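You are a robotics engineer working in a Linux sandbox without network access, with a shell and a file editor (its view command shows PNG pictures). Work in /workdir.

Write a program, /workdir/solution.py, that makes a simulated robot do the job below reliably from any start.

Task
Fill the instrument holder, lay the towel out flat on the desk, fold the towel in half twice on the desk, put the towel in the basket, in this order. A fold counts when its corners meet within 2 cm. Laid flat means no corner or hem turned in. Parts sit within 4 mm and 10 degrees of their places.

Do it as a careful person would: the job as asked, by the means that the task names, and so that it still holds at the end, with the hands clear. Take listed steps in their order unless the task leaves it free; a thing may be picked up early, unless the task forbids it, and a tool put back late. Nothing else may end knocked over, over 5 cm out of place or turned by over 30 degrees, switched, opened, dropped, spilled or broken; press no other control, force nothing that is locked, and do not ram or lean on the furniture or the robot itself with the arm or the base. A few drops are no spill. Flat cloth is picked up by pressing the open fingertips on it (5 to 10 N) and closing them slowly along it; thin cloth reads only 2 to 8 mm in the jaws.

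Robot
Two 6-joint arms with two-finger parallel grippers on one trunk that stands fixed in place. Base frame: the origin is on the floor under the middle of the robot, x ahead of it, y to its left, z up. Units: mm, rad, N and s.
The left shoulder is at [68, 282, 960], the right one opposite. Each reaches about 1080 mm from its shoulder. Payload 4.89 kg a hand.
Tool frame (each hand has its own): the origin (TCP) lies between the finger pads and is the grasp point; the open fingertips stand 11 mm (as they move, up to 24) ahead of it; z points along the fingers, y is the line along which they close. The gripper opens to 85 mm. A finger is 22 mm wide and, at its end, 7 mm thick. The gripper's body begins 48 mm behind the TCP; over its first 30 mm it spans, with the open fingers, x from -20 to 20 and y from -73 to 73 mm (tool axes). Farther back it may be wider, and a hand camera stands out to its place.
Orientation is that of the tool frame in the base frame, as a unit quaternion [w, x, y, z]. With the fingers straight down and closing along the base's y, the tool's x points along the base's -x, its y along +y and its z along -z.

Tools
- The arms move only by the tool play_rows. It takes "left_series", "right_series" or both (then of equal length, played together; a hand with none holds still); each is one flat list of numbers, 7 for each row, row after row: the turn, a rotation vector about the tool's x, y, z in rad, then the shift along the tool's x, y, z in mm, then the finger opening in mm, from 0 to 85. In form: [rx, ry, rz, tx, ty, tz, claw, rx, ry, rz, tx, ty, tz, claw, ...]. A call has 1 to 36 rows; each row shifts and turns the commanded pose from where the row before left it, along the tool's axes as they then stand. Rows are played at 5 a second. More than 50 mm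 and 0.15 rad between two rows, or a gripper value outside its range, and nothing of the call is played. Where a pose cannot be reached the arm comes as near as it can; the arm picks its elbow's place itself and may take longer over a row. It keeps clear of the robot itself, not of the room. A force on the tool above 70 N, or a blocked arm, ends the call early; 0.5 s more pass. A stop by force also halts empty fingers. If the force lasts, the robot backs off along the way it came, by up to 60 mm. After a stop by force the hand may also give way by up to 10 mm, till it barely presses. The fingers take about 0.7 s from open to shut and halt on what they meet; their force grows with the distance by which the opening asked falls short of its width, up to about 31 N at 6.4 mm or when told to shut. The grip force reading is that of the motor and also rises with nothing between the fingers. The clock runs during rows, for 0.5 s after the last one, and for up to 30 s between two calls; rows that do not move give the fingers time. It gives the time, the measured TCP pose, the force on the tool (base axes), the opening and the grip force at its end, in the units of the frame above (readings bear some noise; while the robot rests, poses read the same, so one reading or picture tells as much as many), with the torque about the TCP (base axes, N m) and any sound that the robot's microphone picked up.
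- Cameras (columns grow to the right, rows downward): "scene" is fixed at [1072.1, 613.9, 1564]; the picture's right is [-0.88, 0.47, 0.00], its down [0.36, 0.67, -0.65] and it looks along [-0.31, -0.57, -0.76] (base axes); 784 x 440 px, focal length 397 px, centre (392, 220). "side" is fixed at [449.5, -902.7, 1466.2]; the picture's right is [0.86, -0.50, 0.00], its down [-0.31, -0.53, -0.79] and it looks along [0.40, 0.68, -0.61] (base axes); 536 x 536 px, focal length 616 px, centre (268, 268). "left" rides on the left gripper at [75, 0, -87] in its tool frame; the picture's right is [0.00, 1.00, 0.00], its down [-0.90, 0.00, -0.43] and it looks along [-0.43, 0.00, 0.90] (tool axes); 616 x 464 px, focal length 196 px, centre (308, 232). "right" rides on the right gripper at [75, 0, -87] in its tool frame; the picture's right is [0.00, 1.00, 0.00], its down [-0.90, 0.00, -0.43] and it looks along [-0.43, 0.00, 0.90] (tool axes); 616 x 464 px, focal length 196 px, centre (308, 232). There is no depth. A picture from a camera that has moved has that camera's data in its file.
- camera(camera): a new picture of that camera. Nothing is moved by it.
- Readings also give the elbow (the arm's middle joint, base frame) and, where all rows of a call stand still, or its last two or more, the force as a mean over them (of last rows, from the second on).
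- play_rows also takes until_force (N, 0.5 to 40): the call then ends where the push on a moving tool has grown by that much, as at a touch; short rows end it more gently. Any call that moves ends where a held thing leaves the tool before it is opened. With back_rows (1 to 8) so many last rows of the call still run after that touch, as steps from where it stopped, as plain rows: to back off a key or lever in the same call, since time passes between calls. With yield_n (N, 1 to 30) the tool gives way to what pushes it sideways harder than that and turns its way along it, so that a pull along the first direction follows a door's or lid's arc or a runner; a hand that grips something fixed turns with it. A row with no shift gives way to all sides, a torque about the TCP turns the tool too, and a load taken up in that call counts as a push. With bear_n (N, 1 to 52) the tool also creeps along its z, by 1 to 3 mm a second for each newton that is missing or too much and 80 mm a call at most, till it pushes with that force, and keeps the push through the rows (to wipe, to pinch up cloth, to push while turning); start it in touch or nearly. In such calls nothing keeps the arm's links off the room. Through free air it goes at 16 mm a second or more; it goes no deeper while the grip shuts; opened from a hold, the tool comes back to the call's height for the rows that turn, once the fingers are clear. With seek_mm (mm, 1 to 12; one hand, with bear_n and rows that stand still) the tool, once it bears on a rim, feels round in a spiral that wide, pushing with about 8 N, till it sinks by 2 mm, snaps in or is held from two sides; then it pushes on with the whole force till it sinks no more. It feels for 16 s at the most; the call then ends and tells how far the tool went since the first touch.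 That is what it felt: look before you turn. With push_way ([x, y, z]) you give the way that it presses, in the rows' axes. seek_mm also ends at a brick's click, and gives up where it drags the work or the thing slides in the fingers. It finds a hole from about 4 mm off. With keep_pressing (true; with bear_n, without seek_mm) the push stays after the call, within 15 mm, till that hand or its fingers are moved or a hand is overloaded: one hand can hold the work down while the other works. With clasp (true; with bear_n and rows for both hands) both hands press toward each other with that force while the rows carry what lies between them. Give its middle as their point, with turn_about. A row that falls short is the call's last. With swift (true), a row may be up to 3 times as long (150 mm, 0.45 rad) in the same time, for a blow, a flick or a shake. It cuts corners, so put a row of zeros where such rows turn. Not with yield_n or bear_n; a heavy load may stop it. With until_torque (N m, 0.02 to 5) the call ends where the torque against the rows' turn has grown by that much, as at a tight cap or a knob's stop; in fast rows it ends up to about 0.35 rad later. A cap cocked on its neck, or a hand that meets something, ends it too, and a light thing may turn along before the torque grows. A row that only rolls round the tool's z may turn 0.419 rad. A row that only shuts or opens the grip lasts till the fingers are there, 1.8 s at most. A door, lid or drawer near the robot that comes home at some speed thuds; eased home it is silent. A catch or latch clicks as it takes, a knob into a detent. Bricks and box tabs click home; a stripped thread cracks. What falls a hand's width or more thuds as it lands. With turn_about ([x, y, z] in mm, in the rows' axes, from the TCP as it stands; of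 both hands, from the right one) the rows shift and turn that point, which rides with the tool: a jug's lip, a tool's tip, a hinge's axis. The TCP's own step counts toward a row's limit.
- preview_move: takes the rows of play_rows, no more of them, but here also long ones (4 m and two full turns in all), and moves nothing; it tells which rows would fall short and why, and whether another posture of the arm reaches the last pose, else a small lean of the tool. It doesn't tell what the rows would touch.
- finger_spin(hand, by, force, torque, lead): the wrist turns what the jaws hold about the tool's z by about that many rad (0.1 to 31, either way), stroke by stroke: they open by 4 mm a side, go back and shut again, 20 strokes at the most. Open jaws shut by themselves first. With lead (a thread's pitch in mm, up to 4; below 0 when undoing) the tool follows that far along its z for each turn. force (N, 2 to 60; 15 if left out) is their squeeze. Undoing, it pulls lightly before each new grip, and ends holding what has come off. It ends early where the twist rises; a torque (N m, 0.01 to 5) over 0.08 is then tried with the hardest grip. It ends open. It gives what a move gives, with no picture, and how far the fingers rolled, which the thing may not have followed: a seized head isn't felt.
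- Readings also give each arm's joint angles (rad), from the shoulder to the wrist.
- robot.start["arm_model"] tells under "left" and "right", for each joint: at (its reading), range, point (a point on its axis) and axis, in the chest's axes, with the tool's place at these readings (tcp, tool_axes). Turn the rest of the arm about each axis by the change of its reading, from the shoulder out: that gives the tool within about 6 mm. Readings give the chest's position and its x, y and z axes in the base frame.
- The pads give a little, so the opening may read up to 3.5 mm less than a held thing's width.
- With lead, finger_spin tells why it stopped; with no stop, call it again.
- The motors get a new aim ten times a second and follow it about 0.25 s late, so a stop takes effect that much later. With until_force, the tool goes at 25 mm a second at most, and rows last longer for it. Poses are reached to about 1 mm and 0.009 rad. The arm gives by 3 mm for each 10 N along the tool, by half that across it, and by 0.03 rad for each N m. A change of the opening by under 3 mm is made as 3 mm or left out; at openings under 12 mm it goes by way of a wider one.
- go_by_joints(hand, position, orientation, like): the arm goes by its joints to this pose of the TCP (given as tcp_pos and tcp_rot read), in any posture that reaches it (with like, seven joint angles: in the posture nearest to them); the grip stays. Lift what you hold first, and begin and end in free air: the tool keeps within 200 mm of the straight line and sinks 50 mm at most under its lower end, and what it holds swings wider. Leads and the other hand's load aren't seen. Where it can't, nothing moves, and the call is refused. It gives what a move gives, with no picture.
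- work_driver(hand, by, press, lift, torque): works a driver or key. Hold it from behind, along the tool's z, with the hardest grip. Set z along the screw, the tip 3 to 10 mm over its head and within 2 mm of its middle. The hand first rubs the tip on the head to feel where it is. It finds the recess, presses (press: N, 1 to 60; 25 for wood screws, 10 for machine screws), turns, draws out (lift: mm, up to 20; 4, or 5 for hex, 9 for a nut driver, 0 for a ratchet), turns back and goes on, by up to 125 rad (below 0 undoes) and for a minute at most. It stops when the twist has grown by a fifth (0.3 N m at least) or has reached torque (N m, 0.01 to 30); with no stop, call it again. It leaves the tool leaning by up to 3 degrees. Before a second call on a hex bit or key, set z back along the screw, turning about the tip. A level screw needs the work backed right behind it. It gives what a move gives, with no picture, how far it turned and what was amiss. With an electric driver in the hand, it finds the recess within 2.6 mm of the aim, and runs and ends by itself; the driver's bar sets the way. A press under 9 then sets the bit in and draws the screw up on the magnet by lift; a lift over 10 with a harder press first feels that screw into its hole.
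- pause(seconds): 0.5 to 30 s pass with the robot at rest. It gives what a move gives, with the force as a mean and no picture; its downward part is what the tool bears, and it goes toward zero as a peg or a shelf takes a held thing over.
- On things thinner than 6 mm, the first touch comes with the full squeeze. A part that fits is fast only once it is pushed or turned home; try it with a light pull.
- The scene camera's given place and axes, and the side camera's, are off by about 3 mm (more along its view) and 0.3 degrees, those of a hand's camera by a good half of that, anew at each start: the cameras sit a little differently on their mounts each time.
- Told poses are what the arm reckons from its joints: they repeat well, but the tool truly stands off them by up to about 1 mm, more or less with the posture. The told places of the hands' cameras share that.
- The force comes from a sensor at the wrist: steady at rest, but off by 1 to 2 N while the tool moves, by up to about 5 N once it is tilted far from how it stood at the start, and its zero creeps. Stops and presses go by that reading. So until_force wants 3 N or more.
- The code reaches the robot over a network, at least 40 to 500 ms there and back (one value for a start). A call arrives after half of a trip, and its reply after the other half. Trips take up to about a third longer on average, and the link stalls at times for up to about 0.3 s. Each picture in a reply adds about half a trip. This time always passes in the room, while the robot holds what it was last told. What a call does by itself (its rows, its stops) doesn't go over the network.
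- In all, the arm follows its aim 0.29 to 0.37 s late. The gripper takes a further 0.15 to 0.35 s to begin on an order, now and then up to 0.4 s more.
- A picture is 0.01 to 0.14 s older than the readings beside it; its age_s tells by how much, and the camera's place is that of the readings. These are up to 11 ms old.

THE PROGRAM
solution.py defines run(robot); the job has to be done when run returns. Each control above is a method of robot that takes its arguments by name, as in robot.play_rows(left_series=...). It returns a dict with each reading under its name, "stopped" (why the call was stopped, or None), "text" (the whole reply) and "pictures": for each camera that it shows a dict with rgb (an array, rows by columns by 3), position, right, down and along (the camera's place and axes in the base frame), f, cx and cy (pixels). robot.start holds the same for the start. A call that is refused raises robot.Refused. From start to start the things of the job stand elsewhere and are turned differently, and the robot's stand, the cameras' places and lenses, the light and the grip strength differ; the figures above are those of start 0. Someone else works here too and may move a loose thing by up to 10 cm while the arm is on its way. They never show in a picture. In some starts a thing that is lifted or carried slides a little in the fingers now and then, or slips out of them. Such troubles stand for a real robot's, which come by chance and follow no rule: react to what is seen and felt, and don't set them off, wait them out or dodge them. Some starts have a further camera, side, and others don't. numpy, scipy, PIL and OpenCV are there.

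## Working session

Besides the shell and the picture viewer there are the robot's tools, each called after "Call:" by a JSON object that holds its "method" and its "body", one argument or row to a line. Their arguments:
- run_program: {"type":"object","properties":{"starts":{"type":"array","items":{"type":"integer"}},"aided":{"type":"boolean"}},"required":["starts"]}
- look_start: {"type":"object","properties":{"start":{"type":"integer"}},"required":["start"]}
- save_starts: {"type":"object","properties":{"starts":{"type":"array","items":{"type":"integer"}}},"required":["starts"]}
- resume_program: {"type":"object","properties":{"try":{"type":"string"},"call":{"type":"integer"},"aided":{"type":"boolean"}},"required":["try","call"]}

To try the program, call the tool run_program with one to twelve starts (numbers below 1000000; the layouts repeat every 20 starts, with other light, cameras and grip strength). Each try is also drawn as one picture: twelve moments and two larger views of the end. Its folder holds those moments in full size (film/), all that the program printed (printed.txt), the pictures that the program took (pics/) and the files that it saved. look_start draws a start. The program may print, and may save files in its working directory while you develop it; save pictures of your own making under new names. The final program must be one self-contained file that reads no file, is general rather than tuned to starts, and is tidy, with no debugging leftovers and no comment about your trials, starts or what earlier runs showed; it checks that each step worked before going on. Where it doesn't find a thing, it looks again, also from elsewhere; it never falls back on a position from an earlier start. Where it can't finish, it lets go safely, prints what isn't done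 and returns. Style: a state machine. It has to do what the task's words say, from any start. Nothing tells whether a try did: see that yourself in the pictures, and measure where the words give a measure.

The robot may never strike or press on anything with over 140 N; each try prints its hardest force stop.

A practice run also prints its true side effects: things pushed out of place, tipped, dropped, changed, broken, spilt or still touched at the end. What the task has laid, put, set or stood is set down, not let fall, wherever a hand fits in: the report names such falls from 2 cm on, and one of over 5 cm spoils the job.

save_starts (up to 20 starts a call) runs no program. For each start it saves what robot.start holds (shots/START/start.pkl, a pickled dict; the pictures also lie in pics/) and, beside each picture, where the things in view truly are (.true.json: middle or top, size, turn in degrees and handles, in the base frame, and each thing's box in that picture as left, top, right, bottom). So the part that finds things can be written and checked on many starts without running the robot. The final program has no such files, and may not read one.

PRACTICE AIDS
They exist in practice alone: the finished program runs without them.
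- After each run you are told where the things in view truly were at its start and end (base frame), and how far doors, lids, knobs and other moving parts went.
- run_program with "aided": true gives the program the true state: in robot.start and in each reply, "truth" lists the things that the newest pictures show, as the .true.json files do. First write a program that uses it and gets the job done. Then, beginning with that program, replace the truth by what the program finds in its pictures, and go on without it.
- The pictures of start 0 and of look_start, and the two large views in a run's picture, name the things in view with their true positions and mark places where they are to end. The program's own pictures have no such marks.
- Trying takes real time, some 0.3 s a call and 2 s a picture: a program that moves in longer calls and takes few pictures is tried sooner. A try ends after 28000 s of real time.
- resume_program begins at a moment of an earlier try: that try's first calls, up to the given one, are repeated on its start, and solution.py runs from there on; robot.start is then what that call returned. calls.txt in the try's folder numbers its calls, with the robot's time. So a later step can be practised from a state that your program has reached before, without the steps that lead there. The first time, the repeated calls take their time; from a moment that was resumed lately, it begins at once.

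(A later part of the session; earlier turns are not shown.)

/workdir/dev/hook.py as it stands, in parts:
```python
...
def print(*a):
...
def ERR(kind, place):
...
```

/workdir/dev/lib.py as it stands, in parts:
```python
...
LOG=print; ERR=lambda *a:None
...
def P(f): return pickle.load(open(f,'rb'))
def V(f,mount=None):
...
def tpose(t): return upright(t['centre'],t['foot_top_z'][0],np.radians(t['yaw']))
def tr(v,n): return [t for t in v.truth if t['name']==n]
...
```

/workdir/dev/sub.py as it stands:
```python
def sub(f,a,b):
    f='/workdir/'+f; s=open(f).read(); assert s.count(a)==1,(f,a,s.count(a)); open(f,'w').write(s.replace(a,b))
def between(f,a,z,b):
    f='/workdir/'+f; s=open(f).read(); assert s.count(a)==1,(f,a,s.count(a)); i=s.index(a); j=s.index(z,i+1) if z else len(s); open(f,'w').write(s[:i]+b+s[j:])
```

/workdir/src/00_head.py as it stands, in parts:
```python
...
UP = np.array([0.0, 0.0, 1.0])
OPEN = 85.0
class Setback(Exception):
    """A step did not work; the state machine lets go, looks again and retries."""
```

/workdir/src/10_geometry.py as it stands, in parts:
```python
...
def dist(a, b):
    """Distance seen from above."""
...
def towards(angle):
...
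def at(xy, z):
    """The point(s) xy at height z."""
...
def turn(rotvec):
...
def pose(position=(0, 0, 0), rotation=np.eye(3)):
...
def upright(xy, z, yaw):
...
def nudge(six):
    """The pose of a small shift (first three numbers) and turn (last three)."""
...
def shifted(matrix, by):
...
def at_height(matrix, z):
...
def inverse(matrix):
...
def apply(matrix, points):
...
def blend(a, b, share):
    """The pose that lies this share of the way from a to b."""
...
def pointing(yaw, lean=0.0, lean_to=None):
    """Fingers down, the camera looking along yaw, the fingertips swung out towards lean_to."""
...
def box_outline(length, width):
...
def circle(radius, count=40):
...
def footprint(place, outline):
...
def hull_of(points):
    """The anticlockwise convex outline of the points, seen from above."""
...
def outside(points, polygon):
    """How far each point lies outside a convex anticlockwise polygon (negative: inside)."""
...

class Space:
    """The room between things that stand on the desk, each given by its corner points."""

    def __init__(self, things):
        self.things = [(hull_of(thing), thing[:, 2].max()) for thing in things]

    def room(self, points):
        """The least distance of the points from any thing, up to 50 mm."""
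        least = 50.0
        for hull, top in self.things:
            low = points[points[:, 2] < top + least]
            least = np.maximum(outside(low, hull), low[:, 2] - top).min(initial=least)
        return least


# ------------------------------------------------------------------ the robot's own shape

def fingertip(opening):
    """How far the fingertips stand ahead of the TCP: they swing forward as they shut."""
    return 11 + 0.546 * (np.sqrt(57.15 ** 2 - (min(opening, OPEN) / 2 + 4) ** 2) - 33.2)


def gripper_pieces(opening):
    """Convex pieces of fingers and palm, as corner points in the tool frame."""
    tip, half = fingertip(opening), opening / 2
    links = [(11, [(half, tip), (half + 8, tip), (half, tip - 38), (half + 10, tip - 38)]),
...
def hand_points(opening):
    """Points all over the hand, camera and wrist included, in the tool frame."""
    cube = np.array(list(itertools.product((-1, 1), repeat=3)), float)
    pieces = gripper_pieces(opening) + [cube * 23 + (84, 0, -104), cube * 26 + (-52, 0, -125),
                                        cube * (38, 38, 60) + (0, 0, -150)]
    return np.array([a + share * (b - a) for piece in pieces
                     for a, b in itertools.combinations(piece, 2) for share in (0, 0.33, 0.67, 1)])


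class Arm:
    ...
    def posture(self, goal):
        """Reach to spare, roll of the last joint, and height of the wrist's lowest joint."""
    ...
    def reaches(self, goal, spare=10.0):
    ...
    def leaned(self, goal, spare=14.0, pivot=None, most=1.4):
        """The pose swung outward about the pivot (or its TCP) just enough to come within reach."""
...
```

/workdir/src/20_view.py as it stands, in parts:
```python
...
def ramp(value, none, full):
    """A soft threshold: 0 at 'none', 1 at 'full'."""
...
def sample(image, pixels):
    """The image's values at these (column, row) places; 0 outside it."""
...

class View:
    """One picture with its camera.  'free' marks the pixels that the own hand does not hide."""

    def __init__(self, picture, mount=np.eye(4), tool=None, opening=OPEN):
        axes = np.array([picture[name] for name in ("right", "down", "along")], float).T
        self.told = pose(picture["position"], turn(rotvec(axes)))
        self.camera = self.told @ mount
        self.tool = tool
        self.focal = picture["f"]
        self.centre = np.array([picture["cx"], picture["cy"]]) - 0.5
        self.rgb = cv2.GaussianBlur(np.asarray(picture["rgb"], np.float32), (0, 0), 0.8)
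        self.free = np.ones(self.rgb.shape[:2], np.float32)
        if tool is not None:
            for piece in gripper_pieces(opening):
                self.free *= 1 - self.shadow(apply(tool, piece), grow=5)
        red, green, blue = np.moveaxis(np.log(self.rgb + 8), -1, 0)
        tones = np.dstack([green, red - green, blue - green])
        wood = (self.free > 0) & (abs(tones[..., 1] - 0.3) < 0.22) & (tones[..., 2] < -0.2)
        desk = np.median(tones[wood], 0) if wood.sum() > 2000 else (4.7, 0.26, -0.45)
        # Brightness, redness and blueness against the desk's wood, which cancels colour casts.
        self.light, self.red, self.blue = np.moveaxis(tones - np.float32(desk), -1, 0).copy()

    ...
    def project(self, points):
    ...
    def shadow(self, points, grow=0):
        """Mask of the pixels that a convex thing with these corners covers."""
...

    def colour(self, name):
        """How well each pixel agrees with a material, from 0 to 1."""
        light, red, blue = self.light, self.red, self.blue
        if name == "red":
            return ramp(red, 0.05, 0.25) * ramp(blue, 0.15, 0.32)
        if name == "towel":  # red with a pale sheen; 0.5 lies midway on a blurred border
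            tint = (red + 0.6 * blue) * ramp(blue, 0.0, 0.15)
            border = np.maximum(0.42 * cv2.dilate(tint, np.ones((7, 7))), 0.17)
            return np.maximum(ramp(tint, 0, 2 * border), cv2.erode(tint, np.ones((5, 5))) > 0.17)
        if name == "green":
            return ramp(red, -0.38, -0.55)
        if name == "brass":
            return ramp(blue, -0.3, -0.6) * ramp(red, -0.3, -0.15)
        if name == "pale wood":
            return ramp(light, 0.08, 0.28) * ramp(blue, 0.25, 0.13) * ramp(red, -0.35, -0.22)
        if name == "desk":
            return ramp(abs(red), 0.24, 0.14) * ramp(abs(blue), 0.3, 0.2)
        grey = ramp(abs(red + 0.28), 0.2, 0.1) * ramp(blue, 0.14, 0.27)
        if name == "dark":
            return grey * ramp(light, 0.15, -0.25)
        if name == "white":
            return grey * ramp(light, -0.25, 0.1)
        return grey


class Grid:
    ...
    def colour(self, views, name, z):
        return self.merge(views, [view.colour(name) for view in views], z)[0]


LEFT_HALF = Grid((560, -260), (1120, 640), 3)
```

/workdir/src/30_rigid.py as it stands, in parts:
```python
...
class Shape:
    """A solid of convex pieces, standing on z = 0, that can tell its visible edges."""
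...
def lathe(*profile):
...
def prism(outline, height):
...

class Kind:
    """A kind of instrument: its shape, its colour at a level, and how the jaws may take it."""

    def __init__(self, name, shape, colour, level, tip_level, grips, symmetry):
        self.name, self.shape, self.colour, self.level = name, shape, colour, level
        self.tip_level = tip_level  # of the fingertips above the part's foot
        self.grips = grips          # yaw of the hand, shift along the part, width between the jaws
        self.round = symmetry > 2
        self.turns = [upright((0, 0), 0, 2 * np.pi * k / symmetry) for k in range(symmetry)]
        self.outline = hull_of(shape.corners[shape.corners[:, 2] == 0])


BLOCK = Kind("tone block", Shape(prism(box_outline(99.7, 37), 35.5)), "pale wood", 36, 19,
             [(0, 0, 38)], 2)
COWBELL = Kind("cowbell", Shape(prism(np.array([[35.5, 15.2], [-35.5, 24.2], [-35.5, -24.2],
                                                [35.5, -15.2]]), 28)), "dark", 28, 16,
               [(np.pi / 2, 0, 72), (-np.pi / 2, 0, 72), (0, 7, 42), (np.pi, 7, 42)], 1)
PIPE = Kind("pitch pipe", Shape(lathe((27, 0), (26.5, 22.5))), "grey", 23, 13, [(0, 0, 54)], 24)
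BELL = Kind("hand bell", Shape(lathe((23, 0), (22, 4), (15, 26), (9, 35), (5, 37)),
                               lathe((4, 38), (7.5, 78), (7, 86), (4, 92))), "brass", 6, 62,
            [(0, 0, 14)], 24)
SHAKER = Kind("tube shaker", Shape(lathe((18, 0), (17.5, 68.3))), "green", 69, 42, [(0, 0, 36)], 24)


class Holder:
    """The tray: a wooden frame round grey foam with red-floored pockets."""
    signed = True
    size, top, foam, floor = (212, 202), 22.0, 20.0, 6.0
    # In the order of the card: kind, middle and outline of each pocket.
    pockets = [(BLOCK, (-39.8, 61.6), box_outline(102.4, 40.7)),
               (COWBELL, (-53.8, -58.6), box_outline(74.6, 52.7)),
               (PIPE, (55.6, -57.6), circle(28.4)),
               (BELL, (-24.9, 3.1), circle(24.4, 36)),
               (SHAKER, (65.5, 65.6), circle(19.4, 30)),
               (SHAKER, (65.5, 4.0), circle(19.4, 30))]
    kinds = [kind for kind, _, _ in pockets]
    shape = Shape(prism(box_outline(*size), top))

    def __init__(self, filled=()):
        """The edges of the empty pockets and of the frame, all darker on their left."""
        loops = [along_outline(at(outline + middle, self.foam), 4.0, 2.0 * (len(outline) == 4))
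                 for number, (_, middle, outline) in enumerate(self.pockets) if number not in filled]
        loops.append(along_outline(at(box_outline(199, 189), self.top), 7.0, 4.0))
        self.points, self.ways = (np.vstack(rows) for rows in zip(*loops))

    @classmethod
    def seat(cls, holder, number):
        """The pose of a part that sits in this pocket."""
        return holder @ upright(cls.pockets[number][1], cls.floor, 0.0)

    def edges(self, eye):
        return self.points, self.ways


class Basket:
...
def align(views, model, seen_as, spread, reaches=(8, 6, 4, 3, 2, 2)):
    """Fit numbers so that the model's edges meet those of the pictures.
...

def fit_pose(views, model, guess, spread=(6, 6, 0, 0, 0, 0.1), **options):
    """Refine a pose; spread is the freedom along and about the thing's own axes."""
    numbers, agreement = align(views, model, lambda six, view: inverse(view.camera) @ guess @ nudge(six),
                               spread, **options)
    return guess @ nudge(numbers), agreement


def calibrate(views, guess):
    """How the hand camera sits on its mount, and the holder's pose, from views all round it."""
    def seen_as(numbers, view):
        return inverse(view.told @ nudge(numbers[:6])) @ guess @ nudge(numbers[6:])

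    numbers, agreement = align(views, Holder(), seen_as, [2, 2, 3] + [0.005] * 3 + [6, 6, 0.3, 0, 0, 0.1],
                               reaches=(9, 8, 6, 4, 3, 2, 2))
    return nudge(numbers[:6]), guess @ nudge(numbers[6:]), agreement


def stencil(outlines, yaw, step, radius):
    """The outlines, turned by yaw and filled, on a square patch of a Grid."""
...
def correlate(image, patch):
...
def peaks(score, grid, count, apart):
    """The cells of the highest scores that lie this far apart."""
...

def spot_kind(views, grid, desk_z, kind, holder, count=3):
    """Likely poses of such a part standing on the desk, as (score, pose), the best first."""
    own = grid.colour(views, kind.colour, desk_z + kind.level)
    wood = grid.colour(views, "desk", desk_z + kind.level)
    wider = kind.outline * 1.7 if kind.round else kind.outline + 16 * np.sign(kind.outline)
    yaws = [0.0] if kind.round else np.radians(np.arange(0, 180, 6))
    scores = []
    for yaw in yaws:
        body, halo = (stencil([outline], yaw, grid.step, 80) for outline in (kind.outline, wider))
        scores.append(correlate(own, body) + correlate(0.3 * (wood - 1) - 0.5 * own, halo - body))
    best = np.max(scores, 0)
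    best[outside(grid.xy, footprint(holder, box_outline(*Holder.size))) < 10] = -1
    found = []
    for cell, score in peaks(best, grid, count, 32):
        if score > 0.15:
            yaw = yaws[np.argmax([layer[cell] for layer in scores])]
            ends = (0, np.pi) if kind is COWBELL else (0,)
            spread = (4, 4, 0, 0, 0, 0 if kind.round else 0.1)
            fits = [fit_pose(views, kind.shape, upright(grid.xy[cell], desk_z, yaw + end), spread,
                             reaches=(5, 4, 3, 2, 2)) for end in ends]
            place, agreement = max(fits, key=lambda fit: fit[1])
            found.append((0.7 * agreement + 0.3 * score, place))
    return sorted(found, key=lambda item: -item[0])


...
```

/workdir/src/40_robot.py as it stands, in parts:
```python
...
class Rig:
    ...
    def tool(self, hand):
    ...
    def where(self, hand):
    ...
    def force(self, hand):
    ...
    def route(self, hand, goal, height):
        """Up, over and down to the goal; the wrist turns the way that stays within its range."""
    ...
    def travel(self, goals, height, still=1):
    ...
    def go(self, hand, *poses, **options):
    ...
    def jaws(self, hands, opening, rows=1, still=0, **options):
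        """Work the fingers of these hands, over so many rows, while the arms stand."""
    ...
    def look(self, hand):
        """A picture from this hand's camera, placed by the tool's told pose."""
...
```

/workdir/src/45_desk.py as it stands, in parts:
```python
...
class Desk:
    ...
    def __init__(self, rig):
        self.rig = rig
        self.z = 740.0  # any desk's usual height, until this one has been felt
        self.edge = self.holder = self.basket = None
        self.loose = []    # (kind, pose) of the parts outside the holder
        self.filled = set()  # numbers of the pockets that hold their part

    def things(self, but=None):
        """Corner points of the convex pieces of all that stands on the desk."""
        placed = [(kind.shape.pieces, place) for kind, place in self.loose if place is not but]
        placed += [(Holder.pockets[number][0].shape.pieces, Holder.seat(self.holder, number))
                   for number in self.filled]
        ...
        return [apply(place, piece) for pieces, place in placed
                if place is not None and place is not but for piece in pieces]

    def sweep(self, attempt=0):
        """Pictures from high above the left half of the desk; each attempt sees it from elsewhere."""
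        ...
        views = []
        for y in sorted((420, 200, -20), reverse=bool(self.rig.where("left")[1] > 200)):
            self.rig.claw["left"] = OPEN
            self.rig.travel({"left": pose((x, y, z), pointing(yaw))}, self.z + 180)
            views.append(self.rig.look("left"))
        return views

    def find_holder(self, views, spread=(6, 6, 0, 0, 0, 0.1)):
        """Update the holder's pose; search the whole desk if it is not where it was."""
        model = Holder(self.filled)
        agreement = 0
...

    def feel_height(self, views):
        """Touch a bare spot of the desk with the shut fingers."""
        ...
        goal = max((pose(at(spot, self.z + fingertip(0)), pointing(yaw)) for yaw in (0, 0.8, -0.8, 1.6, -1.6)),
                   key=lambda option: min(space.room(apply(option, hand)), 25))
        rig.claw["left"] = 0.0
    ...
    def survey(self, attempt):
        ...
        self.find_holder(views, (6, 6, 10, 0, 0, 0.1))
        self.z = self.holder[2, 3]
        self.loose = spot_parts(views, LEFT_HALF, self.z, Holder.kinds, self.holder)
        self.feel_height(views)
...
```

```bash
cd /workdir/dev && python3 - <<'E'
from sub import *
between('src/30_rigid.py','class Kind:','class Holder:','''class Kind:
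    """A kind of instrument: its shape, its colour at a level, and how the jaws may take it."""

    def __init__(self, name, shape, colour, level, tip_level, grips, symmetry, toppled=()):
        self.name, self.shape, self.colour = name, shape, colour
        self.tip_level = tip_level  # of the fingertips above the part's foot
        self.grips = grips          # yaw of the hand, shift along the part, width between the jaws
        self.turns = [upright((0, 0), 0, 2 * np.pi * k / symmetry) for k in range(symmetry)]
        # The ways it can rest: pose over the support, level of its outline, symmetry about the vertical.
        self.rests = [(np.eye(4), level, symmetry)] + [(rest, rest[2, 3], 1) for rest in toppled]


ROUND = 24
BLOCK = Kind("tone block", Shape(prism(box_outline(99.7, 37), 35.5)), "pale wood", 36, 19,
             [(0, 0, 38)], 2)
COWBELL = Kind("cowbell", Shape(prism(np.array([[35.5, 15.2], [-35.5, 24.2], [-35.5, -24.2],
                                                [35.5, -15.2]]), 28)), "dark", 28, 16,
               [(np.pi / 2, 0, 72), (-np.pi / 2, 0, 72), (0, 7, 42), (np.pi, 7, 42)], 1)
PIPE = Kind("pitch pipe", Shape(lathe((27, 0), (26.7, 22)), marks=lathe((24, 23))), "grey", 23, 13,
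            [(0, 0, 53)], ROUND)
BELL = Kind("hand bell", Shape(lathe((23, 0), (15, 26.5), (9, 35), (5, 37)),
                               lathe((4, 38), (7.5, 80), (7, 86), (4, 91))), "brass", 6, 62,
            [(0, 0, 15)], ROUND, toppled=[pose((-15, 0, 22), turn([0, 1.76, 0]))])
SHAKER = Kind("tube shaker", Shape(lathe((17.6, 0), (17.8, 68.3)), marks=lathe((18, 10), (18, 59.5))),
              "green", 69, 40, [(0, 0, 36)], ROUND, toppled=[pose((-35, 0, 18), turn([0, np.pi / 2, 0]))])


class Part:
    """An instrument outside its pocket; 'freedom' is how its pose may differ from that seen."""

    def __init__(self, kind, place, freedom, score):
        self.kind, self.place, self.freedom, self.score = kind, place, freedom, score

    @property
    def middle(self):
        return apply(self.place, UP * self.kind.shape.height / 2)


''')
between('src/30_rigid.py','def fit_pose(','def calibrate','''def fit_pose(views, model, guess, spread=(6, 6, 0, 0, 0, 0.1), **options):
    """Refine a pose; spread is its freedom along and about the base's axes."""
    def moved(six):
        return pose(guess[:3, 3]) @ nudge(six) @ pose(rotation=guess)

    numbers, agreement = align(views, model, lambda six, view: inverse(view.camera) @ moved(six),
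                               spread, **options)
    return moved(numbers), agreement


''')
between('src/30_rigid.py','def spot_kind(',None,'''def spot_kind(views, grid, allowed, kind, way, support, perched):
    """Likely poses of such a part that rests this way at the support's height, perhaps askew."""
    rest, level, symmetry = way
    own, wood = (grid.colour(views, name, support + level) for name in (kind.colour, "desk"))
    lines = grid.lines(views, support + level)
    outline = hull_of(apply(rest, kind.shape.pieces[0]))
    yaws = [0.0] if symmetry == ROUND else np.radians(np.arange(0, 360 / symmetry, 7.5))
    scores = []
    for yaw in yaws:
        body = stencil([outline], yaw, grid.step, 75)
        halo = cv2.dilate(body, cv2.getStructuringElement(cv2.MORPH_ELLIPSE, (11, 11))) - body
        border = line_ways(cv2.GaussianBlur(body, (0, 0), 0.7), 0.1, 0.3)
        score = correlate(own, body) + sum(
            cv2.filter2D(image, -1, patch) for image, patch in zip(lines, border)) / np.hypot(*border).sum()
        scores.append(score if perched else score + correlate(0.3 * (wood - 1) - 0.5 * own, halo))
    freedom = (4, 4, 4 * perched, 0.15 * perched, 0.15 * perched, 0.1 * (symmetry != ROUND))
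    for cell, score in peaks(np.where(allowed, np.max(scores, 0), -1), grid, 3, 25):
        if score > 0.35:
            guess = upright(grid.xy[cell], support, yaws[np.argmax([layer[cell] for layer in scores])])
            place, agreement = fit_pose(views, kind.shape, guess @ rest, freedom, reaches=(5, 4, 4, 3, 2, 2))
            yield Part(kind, place, freedom, agreement * colour_share(views, kind, place) - 0.04 * perched)


def colour_share(views, kind, place):
    """From 0.3 to 1: how well the pictures show this kind's colour within a part at this place."""
    body = kind.shape.pieces[0]
    points = apply(place, np.vstack([body + (body.mean(0) - body) * share for share in (0.3, 0.6)]))
    seen = sum(sample(view.free, view.project(points)).sum() for view in views)
    own = sum(sample(view.free * view.colour(kind.colour), view.project(points)).sum() for view in views)
    return 0.3 + 0.7 * ramp(own / max(seen, 1), 0.1, 0.6)


def spot_parts(views, grid, holder, filled, strays=False):
    """The parts that are not yet in their pockets; strays may lie toppled or on top of the holder."""
    wanted = [kind for number, kind in enumerate(Holder.kinds) if number not in filled]
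    beside = outside(grid.xy, footprint(holder, box_outline(*Holder.size)))
    supports = [(beside > 5, 0, False)] + strays * [(beside < 0, 10, True), (beside < 25, 21, True)]
    options = [part for kind in dict.fromkeys(wanted) for way in kind.rests[:1 + strays]
               for allowed, height, perched in supports
               for part in spot_kind(views, grid, allowed, kind, way, holder[2, 3] + height, perched)]
    parts, taken = [], [Holder.seat(holder, number)[:3, 3] for number in filled]
    for part in sorted(options, key=lambda option: -option.score):
        LOG("option", part.kind.name, part.score, part.middle, ERR(part.kind, part.place)) if part.score > 0.45 else 0  #DBG
        if part.score > 0.55 and part.kind in wanted and all(dist(part.middle, other) > 28 for other in taken):
            wanted.remove(part.kind)
            parts.append(part)
            taken.append(part.middle)
    return parts


def seated(views, holder, number):
    """Whether the pictures show this pocket with its part lying level on its floor."""
    kind, seat = Holder.kinds[number], Holder.seat(holder, number)
    place, agreement = fit_pose(views, kind.shape, seat, (1, 1, 3, 0.05, 0.05, 0), reaches=(5, 4, 3, 2, 2))
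    foot = at(Holder.pockets[number][2], 0.0)
    raised = (apply(place, foot) - apply(seat, foot))[:, 2].max()
    LOG("seated", kind.name, "colour", colour_share(views, kind, place), "agree", agreement, "raised", raised, "true", ERR(kind, seat))  #DBG
    return agreement * colour_share(views, kind, place) > 0.45 and raised < 7
''')
sub('src/20_view.py','''class View:''','''def line_ways(image, faint, clear):
    """The direction of the image's edges as two images, the cosine and sine of twice its angle."""
    slope = np.atleast_3d(cv2.Sobel(image, -1, 1, 0) + 1j * cv2.Sobel(image, -1, 0, 1)) / 8
    square = (slope ** 2).mean(-1)
    square *= ramp(np.sqrt(abs(square)), faint, clear) / (abs(square) + 1e-9)
    return np.float32([square.real, square.imag])


class View:''')
sub('src/20_view.py','''for view in views], z)[0]
''','''for view in views], z)[0]

    def lines(self, views, z):
        """The direction of the edges that the pictures agree on at the level z."""
        total = count = 0
        for view in views:
            pixels = view.project(at(self.xy, z))
            free = cv2.erode(sample(view.free, pixels), np.ones((3, 3)))
            total = total + free * line_ways(np.log(sample(view.rgb, pixels) + 20), 0.02, 0.07)
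            count = count + free
        return total / np.maximum(count, 0.5)
''')
sub('src/20_view.py','''    def colour(self, name):
        """How well each pixel agrees with a material, from 0 to 1."""
''','''    def colour(self, name):
        """How well each pixel agrees with a material, from 0 to 1."""
        if name not in self.colours:
            self.colours[name] = np.float32(self.match(name))
        return self.colours[name]

    def match(self, name):
''')
sub('src/20_view.py',"        self.tool = tool\n","        self.tool, self.colours = tool, {}\n")
between('src/10_geometry.py','class Space:','# ------------------------------------------------------------------ the robot','''class Space:
    """The room between things that stand on the desk, each given by its corner points."""

    def __init__(self, things):
        self.things = [(hull_of(thing), thing[:, 2].max()) for thing in things]

    def near(self, points, within):
        """For each thing, how far beside it and above it the points lie that may be that near."""
        for hull, top in self.things:
            low = points[((points[:, :2] > hull.min(0) - within).all(1)
                          & (points < at(hull.max(0), top) + within).all(1))]
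            if len(low):
                yield outside(low, hull), low[:, 2] - top

    def room(self, points, most=25.0):
        """The least distance of the points from any thing."""
        return min([most] + [np.maximum(beside, above).min() for beside, above in self.near(points, most)])

    def lift(self, points, margin):
        """How far the points have to rise to keep this margin from all things."""
        return max([0.0] + [margin - above[beside < margin].min(initial=margin)
                            for beside, above in self.near(points, margin)])


''')
sub('src/10_geometry.py','''    return np.array([a + share * (b - a) for piece in pieces
                     for a, b in itertools.combinations(piece, 2) for share in (0, 0.33, 0.67, 1)])''','''    return np.vstack(pieces + [(piece[:, None] * 2 + piece).reshape(-1, 3) / 3 for piece in pieces])''')
between('src/45_desk.py',"        self.loose = []  ","    def sweep",'''        self.loose = []      # the parts outside their pockets
        self.filled = set()  # numbers of the pockets that hold their part

    def things(self, but=None):
        """Corner points of the convex pieces of all that stands on the desk."""
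        placed = [(part.kind.shape, part.place) for part in self.loose]
        placed += [(Holder.kinds[number].shape, Holder.seat(self.holder, number)) for number in self.filled]
        placed += [(Holder.shape, self.holder), (Basket.shape, self.basket)]
        return [apply(place, piece) for shape, place in placed
                if place is not None and place is not but for piece in shape.pieces]

''')
sub('src/45_desk.py',"        self.z = self.holder[2, 3]\n        self.loose = spot_parts(views, LEFT_HALF, self.z, Holder.kinds, self.holder)","        self.z = self.holder[2, 3]\n        self.find_parts(views)")
sub('src/45_desk.py',"        self.loose = spot_parts(views, LEFT_HALF, self.z, Holder.kinds, self.holder)","        self.find_parts(views)")
sub('src/45_desk.py',"key=lambda option: min(space.room(apply(option, hand)), 25))","key=lambda option: space.room(apply(option, hand)))")
sub('src/45_desk.py',"    def feel_height(",'''    def find_parts(self, views, strays=False):
        """Update the loose parts, and the bulk of the towel, which they are to be carried clear of."""
        self.loose = spot_parts(views, LEFT_HALF, self.holder, self.filled, strays)
        red = LEFT_HALF.colour(views, "towel", self.z + 20) > 0.8
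        red &= outside(LEFT_HALF.xy, footprint(self.holder, box_outline(*Holder.size))) > 0
        bulk = LEFT_HALF.xy[ndimage.binary_erosion(red, iterations=6)]
        self.heap = [at(bulk, self.z + 55)] if len(bulk) > 100 else []

    def feel_height(''')
sub('src/45_desk.py',"        self.filled = set() ","        self.heap = []       # the crumpled towel, as a thing\n        self.filled = set() ")
sub('src/45_desk.py','''        rig.claw["left"] = OPEN
        near = []
        for yaw in (1.5, 0.0, -1.5, -2.6):
            above = at(self.holder[:2, 3] + 35 * towards(yaw) - (35, 0), self.z + 155)
            rig.travel({"left": rig.arms["left"].leaned(pose(above, pointing(yaw)))}, self.z + 155)
            near.append(rig.look("left"))
        mount, holder, agreement = calibrate(views[1:2] + near, self.holder)
''','''        mount, holder, agreement = calibrate(views[1:2] + self.circle_holder((1.5, 0, -1.5, -2.6)), self.holder)
''')
sub('src/45_desk.py',"    def find_holder(",'''    def circle_holder(self, yaws):
        """Close pictures of the holder from these sides."""
        rig, views = self.rig, []
        rig.claw["left"] = OPEN
        for yaw in yaws:
            above = at(self.holder[:2, 3] + 35 * towards(yaw) - (35, 0), self.z + 160)
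            rig.travel({"left": rig.arms["left"].leaned(pose(above, pointing(yaw)))}, self.z + 160)
            views.append(rig.look("left"))
        return views

    def find_holder(''')
E
cat > ../src/50_holder.py <<'E'
# ------------------------------------------------------------------- filling the holder

class Grasp:
    """The hand's pose in the part's frame, and the part's turns at which it is taken and set down."""

    def __init__(self, hold, width, opening, taken, seated):
        self.hold, self.width, self.opening, self.taken, self.seated = hold, width, opening, taken, seated


class HolderWork:
    """The states in which the left hand sets the instruments into the holder."""
    # Offsets along the tool's x and y at which a pocket is tried, from the middle outwards.
    search = [(0, 0), (0, 0), (1.8, 0), (-1.8, 0), (0, 1.6), (0, -1.6), (3.4, 0), (-3.4, 0)]
    depth = Holder.foam - Holder.floor

    def __init__(self, rig, desk):
        self.rig, self.desk, self.arm = rig, desk, rig.arms["left"]
        self.number = self.kind = self.grasp = None
        self.held = None  # the part's pose in the tool frame

    def within_reach(self, place, hold):
        """The hand's pose for a part at this place; at the limit of reach the part tilts a little."""
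        return self.arm.leaned(place @ hold, 5, pivot=place[:3, 3] + 8 * UP, most=0.2)

    def ease(self, place, hold, hand, space):
        """A score for holding a part so: it wants reach and room, and little turn of the wrist."""
        goal = place @ hold
        spare, roll, lowest = self.arm.posture(goal)
        if spare < -40 or goal[2, 2] > -0.45 or not self.arm.reaches(self.within_reach(place, hold), 4):
            return -1e3
        points = apply(goal, hand)
        return (space.room(points, 12) - 0.5 * abs(roll) - 10 * abs(goal[2, 1]) + 0.3 * min(spare - 12, 0)
                + min(points[:, 2].min() - self.desk.z, 0) + 0.1 * min(lowest - self.desk.z - 170, 0))

    def plan(self, part):
        """The grasp with the most room both at the part and at its pocket."""
        desk, kind = self.desk, part.kind
        ends = ((part.place, Space(desk.things(but=part.place))),
                (Holder.seat(desk.holder, self.number), Space(desk.things(but=(part.place, desk.holder)))))
        best = (-100, None)
        for lean in sorted(np.arange(-0.9, 0.91, 0.15), key=abs):
            if best[0] > 11 - 8 * abs(lean):
                break
            for (yaw, along, width), gap in itertools.product(kind.grips, (24, 12)):
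                level = kind.tip_level + 6 * np.cos(lean) + 11 * abs(np.sin(lean))
                hold = pose((along, 0, level), pointing(yaw, lean)) @ pose((0, 0, 6 - fingertip(width)))
                scores = np.array([[self.ease(place @ spin, hold, hand, space) for spin in kind.turns]
                                   for (place, space), more in zip(ends, (gap, 10))
                                   for hand in [hand_points(min(OPEN, width + more))]])
                score = scores.max(1).min() - 8 * abs(lean) + 0.25 * (gap - 24) - 0.3 * along
                if score > best[0]:
                    best = score, Grasp(hold, width, min(OPEN, width + gap),
                                        *(kind.turns[index] for index in scores.argmax(1)))
        if best[1] is None:
            raise Setback("the %s is out of reach" % kind.name)
        LOG("plan", kind.name, best[0], "lean", np.degrees(np.arccos(-0.999999 * best[1].hold[2, 2])), best[1].width, best[1].opening)  #DBG
        return best[1]

    def refit(self, part):
        """Update the part's pose from a new picture; returns the hand's pose for taking it."""
        place, agreement = fit_pose([self.rig.look("left")], part.kind.shape, part.place,
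                                    np.multiply(part.freedom, (1, 1, 0.2, 0.1, 0.1, 0.6)))
        LOG("refit", part.kind.name, (place - part.place)[:2, 3], agreement, "err", ERR(part.kind, place))  #DBG
        if agreement < 0.5:
            raise Setback("the %s is not where it was" % part.kind.name)
        part.place = place
        goal = place @ self.grasp.taken @ self.grasp.hold
        lowest = apply(goal, hand_points(self.grasp.width))[:, 2].min()
        return shifted(goal, UP * max(self.desk.z + 2 - lowest, 0))

    def pick(self, _):
        """State: take the next part in the order of the card."""
        rig, desk = self.rig, self.desk
        wanted = [(number, part) for number, kind in enumerate(Holder.kinds) if number not in desk.filled
                  for part in desk.loose if part.kind is kind]
        if not wanted:
            return "check holder"
        # A part that lies on the holder goes first, as it may cover a pocket.
        self.number, part = min(wanted, key=lambda pair: (
            not pair[1].freedom[2], pair[0], dist(pair[1].middle, desk.holder[:3, 3])))
        self.kind = part.kind
        self.grasp = grasp = self.plan(part)
        rig.claw["left"] = grasp.opening
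        goal = part.place @ grasp.taken @ grasp.hold
        rig.travel({"left": at_height(goal, desk.z + 145)}, desk.z + 145)
        goal = self.refit(part)
        if rig.go("left", at_height(goal, desk.z + 135), goal, until_force=8, still=1):
            raise Setback("the fingers met something on the way to the %s" % part.kind.name)
        rig.go("left", self.refit(part))
        rig.jaws(["left"], grasp.width - 4, rows=2)
        rig.jaws(["left"], 0.0)
        if not -5 < rig.width("left") - grasp.width < 4:
            raise Setback("the jaws did not close on the %s" % part.kind.name)
        seen = inverse(rig.tool("left")) @ part.place
        self.held = pose(seen[:3, 3] * (1, 0, 1), inverse(grasp.hold))
        desk.loose.remove(part)
        return "place part"

    def over_pocket(self, height):
        """The hand's pose with the held part's foot so high over the floor of its pocket."""
        seat, hold = Holder.seat(self.desk.holder, self.number) @ self.grasp.seated, inverse(self.held)
        return self.within_reach(seat, hold) @ self.held @ pose(height * UP) @ hold

    def carry(self, goal):
        """Take the held part to the goal slowly and low, round the other things where it can."""
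        rig, desk = self.rig, self.desk
        load = np.vstack([hand_points(self.grasp.width), apply(self.held, self.kind.shape.points[::3])])
        space = Space(desk.things() + desk.heap)
        start, middle = rig.route("left", goal, 0)[:2]
        best = (np.inf, None)
        for aside in [(0, 0), *circle(60, 8), *circle(130, 8)]:
            via = shifted(middle, at(aside, 0.0))
            if np.any(aside) and (via[0, 3] < desk.edge + 50 or not self.arm.reaches(via)):
                continue
            way = [blend(a, b, share) for a, b in ((start, via), (via, goal))
                   for share in np.linspace(0, 1, 4 + int(dist(a[:3, 3], b[:3, 3]) / 24))[:-1]] + [goal]
            points = [apply(station, load) for station in way]
            heights = [station[2, 3] + max(space.lift(cloud, 10), desk.z + 25 - cloud[:, 2].min())
                       for station, cloud in zip(way, points)]
            heights = ndimage.maximum_filter1d(heights, 3)
            cost = sum(heights - goal[2, 3] + 30)
            if cost < best[0]:
                best = cost, [at_height(station, z) for station, z in zip(way, heights)]
        rig.go("left", shifted(start, 8 * UP), *best[1], goal, step=26, still=1)

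    def aim(self):
        """Look at the holder and at the held part, which may have slid; tells if the holder has moved."""
        view, before = self.rig.look("left"), self.desk.holder
        pads, down = pose(UP * (fingertip(self.grasp.width) - 8)), -view.tool[2, :3]

        def slid(numbers):
            return pads @ nudge([*(numbers[0] * down + (numbers[1], 0, 0)), 0, numbers[2], 0]) @ inverse(pads)

        numbers, agreement = align(
            [view], self.kind.shape, lambda three, _: inverse(view.camera) @ view.tool @ slid(three) @ self.held,
            (1.5, 0.25, 0.01), reaches=(10, 8, 6, 4, 3, 2, 2))
        LOG("in hand", self.kind.name, numbers * (1, 1, 57.3), agreement, "foot", (slid(numbers) @ self.held - self.held)[:3, 3], "err", ERR(self.kind, view.tool @ self.held), ERR(self.kind, view.tool @ slid(numbers) @ self.held))  #DBG
        if agreement > 0.5:
            self.held = slid(numbers) @ self.held
        view.free *= 1 - view.shadow(apply(view.tool @ self.held, self.kind.shape.corners), grow=3)
        self.desk.find_holder([view])
        return dist(before[:3, 3], self.desk.holder[:3, 3]) > 5

    def place(self, _):
        """State: carry the part over its pocket, lower it by feel and let go once it sits."""
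        rig = self.rig
        for _ in range(3):
            self.carry(self.over_pocket(self.depth + 14))
            if not self.aim():
                break
        for offset in self.search:
            aside = at(self.over_pocket(0)[:2, :2] @ offset, 0.0)
            rig.go("left", shifted(self.over_pocket(self.depth + 4), aside), step=8, until_force=5, still=1)
            rig.go("left", shifted(self.over_pocket(-2), aside), step=2, until_force=4)
            above = rig.where("left")[2] - self.over_pocket(0)[2, 3]
            LOG("insert", self.kind.name, offset, above, rig.force("left"))  #DBG
            if rig.width("left") < self.grasp.width - 7:
                raise Setback("the %s slipped out of the fingers" % self.kind.name)
            if above < 5.5:
                break
            rig.go("left", self.over_pocket(self.depth + 12), step=8, still=1)
            self.aim()
        else:
            raise Setback("the %s does not go into its pocket" % self.kind.name)
        rig.jaws(["left"], min(OPEN, self.grasp.width + 10), still=2)
        rig.go("left", shifted(rig.tool("left"), 35 * UP), step=15)
        self.desk.filled.add(self.number)
        return "pick part"

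    def check(self, attempt):
        """State: see which pockets hold their part, and where the other parts are."""
        desk = self.desk
        views = desk.sweep(attempt)
        desk.find_holder(views)
        near = desk.circle_holder((1.3, -1.3))
        desk.find_holder(near)
        desk.filled = {number for number in range(len(Holder.kinds))
                       if seated(views[1:2] + near, desk.holder, number)}
        missing = [kind.name for number, kind in enumerate(Holder.kinds) if number not in desk.filled]
        desk.find_parts(views + near, strays=True)
        if missing and not desk.loose:
            raise Setback("not found: " + ", ".join(missing))
        return "pick part" if missing else "find basket"
E
python3 - <<'E'
from sub import *
sub('src/45_desk.py',"def things(self, but=None):","def things(self, but=()):")
sub('src/45_desk.py',"place is not but for piece","all(place is not other for other in but) for piece")
sub('src/50_holder.py',"things(but=part.place))","things(but=[part.place]))")
sub('src/50_holder.py',"things(but=(part.place, desk.holder))","things(but=[part.place, desk.holder])")
E
cat > t.py <<'E'
from lib import *
import lib
from collections import defaultdict
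S=defaultdict(list)
def err(kind,place):
    ts=[t for v in vs for t in tr(v,kind.name)]
    c=apply(place,[0,0,ts[0]['size'][2]/2]); return min(np.linalg.norm(c-t['centre']) for t in ts)
lib.ERR=err; lib.LOG=lambda *a:S[a[1],a[4]<8].append((a[2],a[4]))
cal=P('cal.pkl'); t0=time.time()
for d in sorted(cal)[:7]:
    m,H=cal[d]; vs=[V(f,m) for f in sorted(glob.glob(d+'/s00[1-3]*.pkl')+glob.glob(d+'/s0[12356]_*.pkl'))]
    H=at_height(H,740); ps=spot_parts(vs,LEFT_HALF,H,set(),True); print(len(ps),[round(float(err(p.kind,p.place)),1) for p in ps],time.time()-t0)
for k,v in sorted(S.items()): print(k,len(v),np.min(v,0),np.max(v,0))
lib.LOG=print
for d,a,fl in (('3',16,{0}),('8',13,set())):
    vs=[V(f'/workdir/runs/016_start{d}/s{n:03}_left.pkl') for n in (a,a+1,a+2)]; H=tpose(tr(vs[1],'instrument holder')[0])
    spot_parts(vs,LEFT_HALF,H,fl|{2,3,4,5},True); print([seated(vs,H,n) for n in range(6)])
E
python3 t.py
```

```text
6 [0.7, 0.7, 1.0, 1.2, 1.4, 0.9] 14.265063285827637
6 [0.7, 1.8, 1.4, 0.7, 0.7, 1.8] 27.863269090652466
6 [0.9, 0.4, 0.9, 0.6, 0.2, 1.0] 41.8692147731781
6 [0.7, 1.2, 0.7, 0.6, 0.2, 0.5] 55.25682711601257
6 [1.1, 1.3, 0.6, 1.3, 1.1, 1.4] 68.73287677764893
6 [1.3, 0.7, 1.1, 2.4, 2.2, 1.6] 82.31217455863953
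6 [1.3, 1.2, 2.4, 1.6, 1.3, 1.8] 98.26230430603027
('cowbell', np.False_) 1 [  0.48 548.49] [  0.48 548.49]
('cowbell', np.True_) 7 [0.75 0.24] [0.94 2.35]
('hand bell', np.True_) 7 [0.79 0.63] [0.97 1.85]
('pitch pipe', np.True_) 7 [0.81 0.25] [0.9  2.17]
('tone block', np.False_) 6 [ 0.48 21.16] [ 0.55 24.22]
('tone block', np.True_) 7 [0.79 0.73] [0.9 1.6]
('tube shaker', np.True_) 14 [0.72 0.35] [0.97 2.39]
option cowbell 0.89424795 [830.29 351.89 776.17] 0.3178354087964108
option cowbell 0.88760793 [830.4  352.06 775.9 ] 0.38818582581022437
option cowbell 0.4726882860918883 [1088.17  162.12  754.  ] 321.23126652064093
option cowbell 0.46872595 [956.08 209.69 773.25] 190.07163139196618
seated tone block colour 1.0 agree 0.69365484 raised 3.0902479295313015 true 1.3052555217873296
seated cowbell colour 0.5780889 agree 0.44290262 raised 1.9952916420559177 true 39.60950693028385
seated pitch pipe colour 0.3 agree 0.6032411 raised -1.944563895994861 true 128.00553642162438
seated hand bell colour 0.3 agree 0.46555835 raised 2.571599111874093 true 486.20496245067045
seated tube shaker colour 0.3 agree 0.5132420429460753 raised 1.4453046791836641 true 339.45029768041235
seated tube shaker colour 0.3 agree 0.42320538 raised 2.787287425995487 true 278.3050478666016
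[np.True_, np.False_, np.False_, np.False_, np.False_, np.False_]
option cowbell 0.96575284 [817.54 432.5  754.  ] 0.7390724218700468
option tone block 0.8825902 [874.26 132.63 770.95] 1.5465744736921263
option tone block 0.87859464 [874.36 132.67 770.69] 1.5503498010153693
option tone block 0.5882962 [880.15 115.02 770.46] 18.548221849225303
option tone block 0.5644647 [882.3  109.04 770.23] 24.878687949269704
option tone block 0.45908353 [864.59 154.71 777.5 ] 25.161779921057658
seated tone block colour 1.0 agree 0.92240334 raised 13.797751241145193 true 6.562150690963157
seated cowbell colour 0.3 agree 0.5232198343434361 raised 3.707619247143839 true 322.7909128418622
seated pitch pipe colour 0.3 agree 0.54342985 raised -3.1011677268861604 true 263.54937852960654
seated hand bell colour 0.3 agree 0.3814314 raised 9.560285516110639 true 311.52079894431375
seated tube shaker colour 0.3 agree 0.42044085 raised 1.2652950567835433 true 121.71010952734345
seated tube shaker colour 0.3 agree 0.41810524 raised 1.5241010297387447 true 169.5607623620291
[np.False_, np.False_, np.False_, np.False_, np.False_, np.False_]
```

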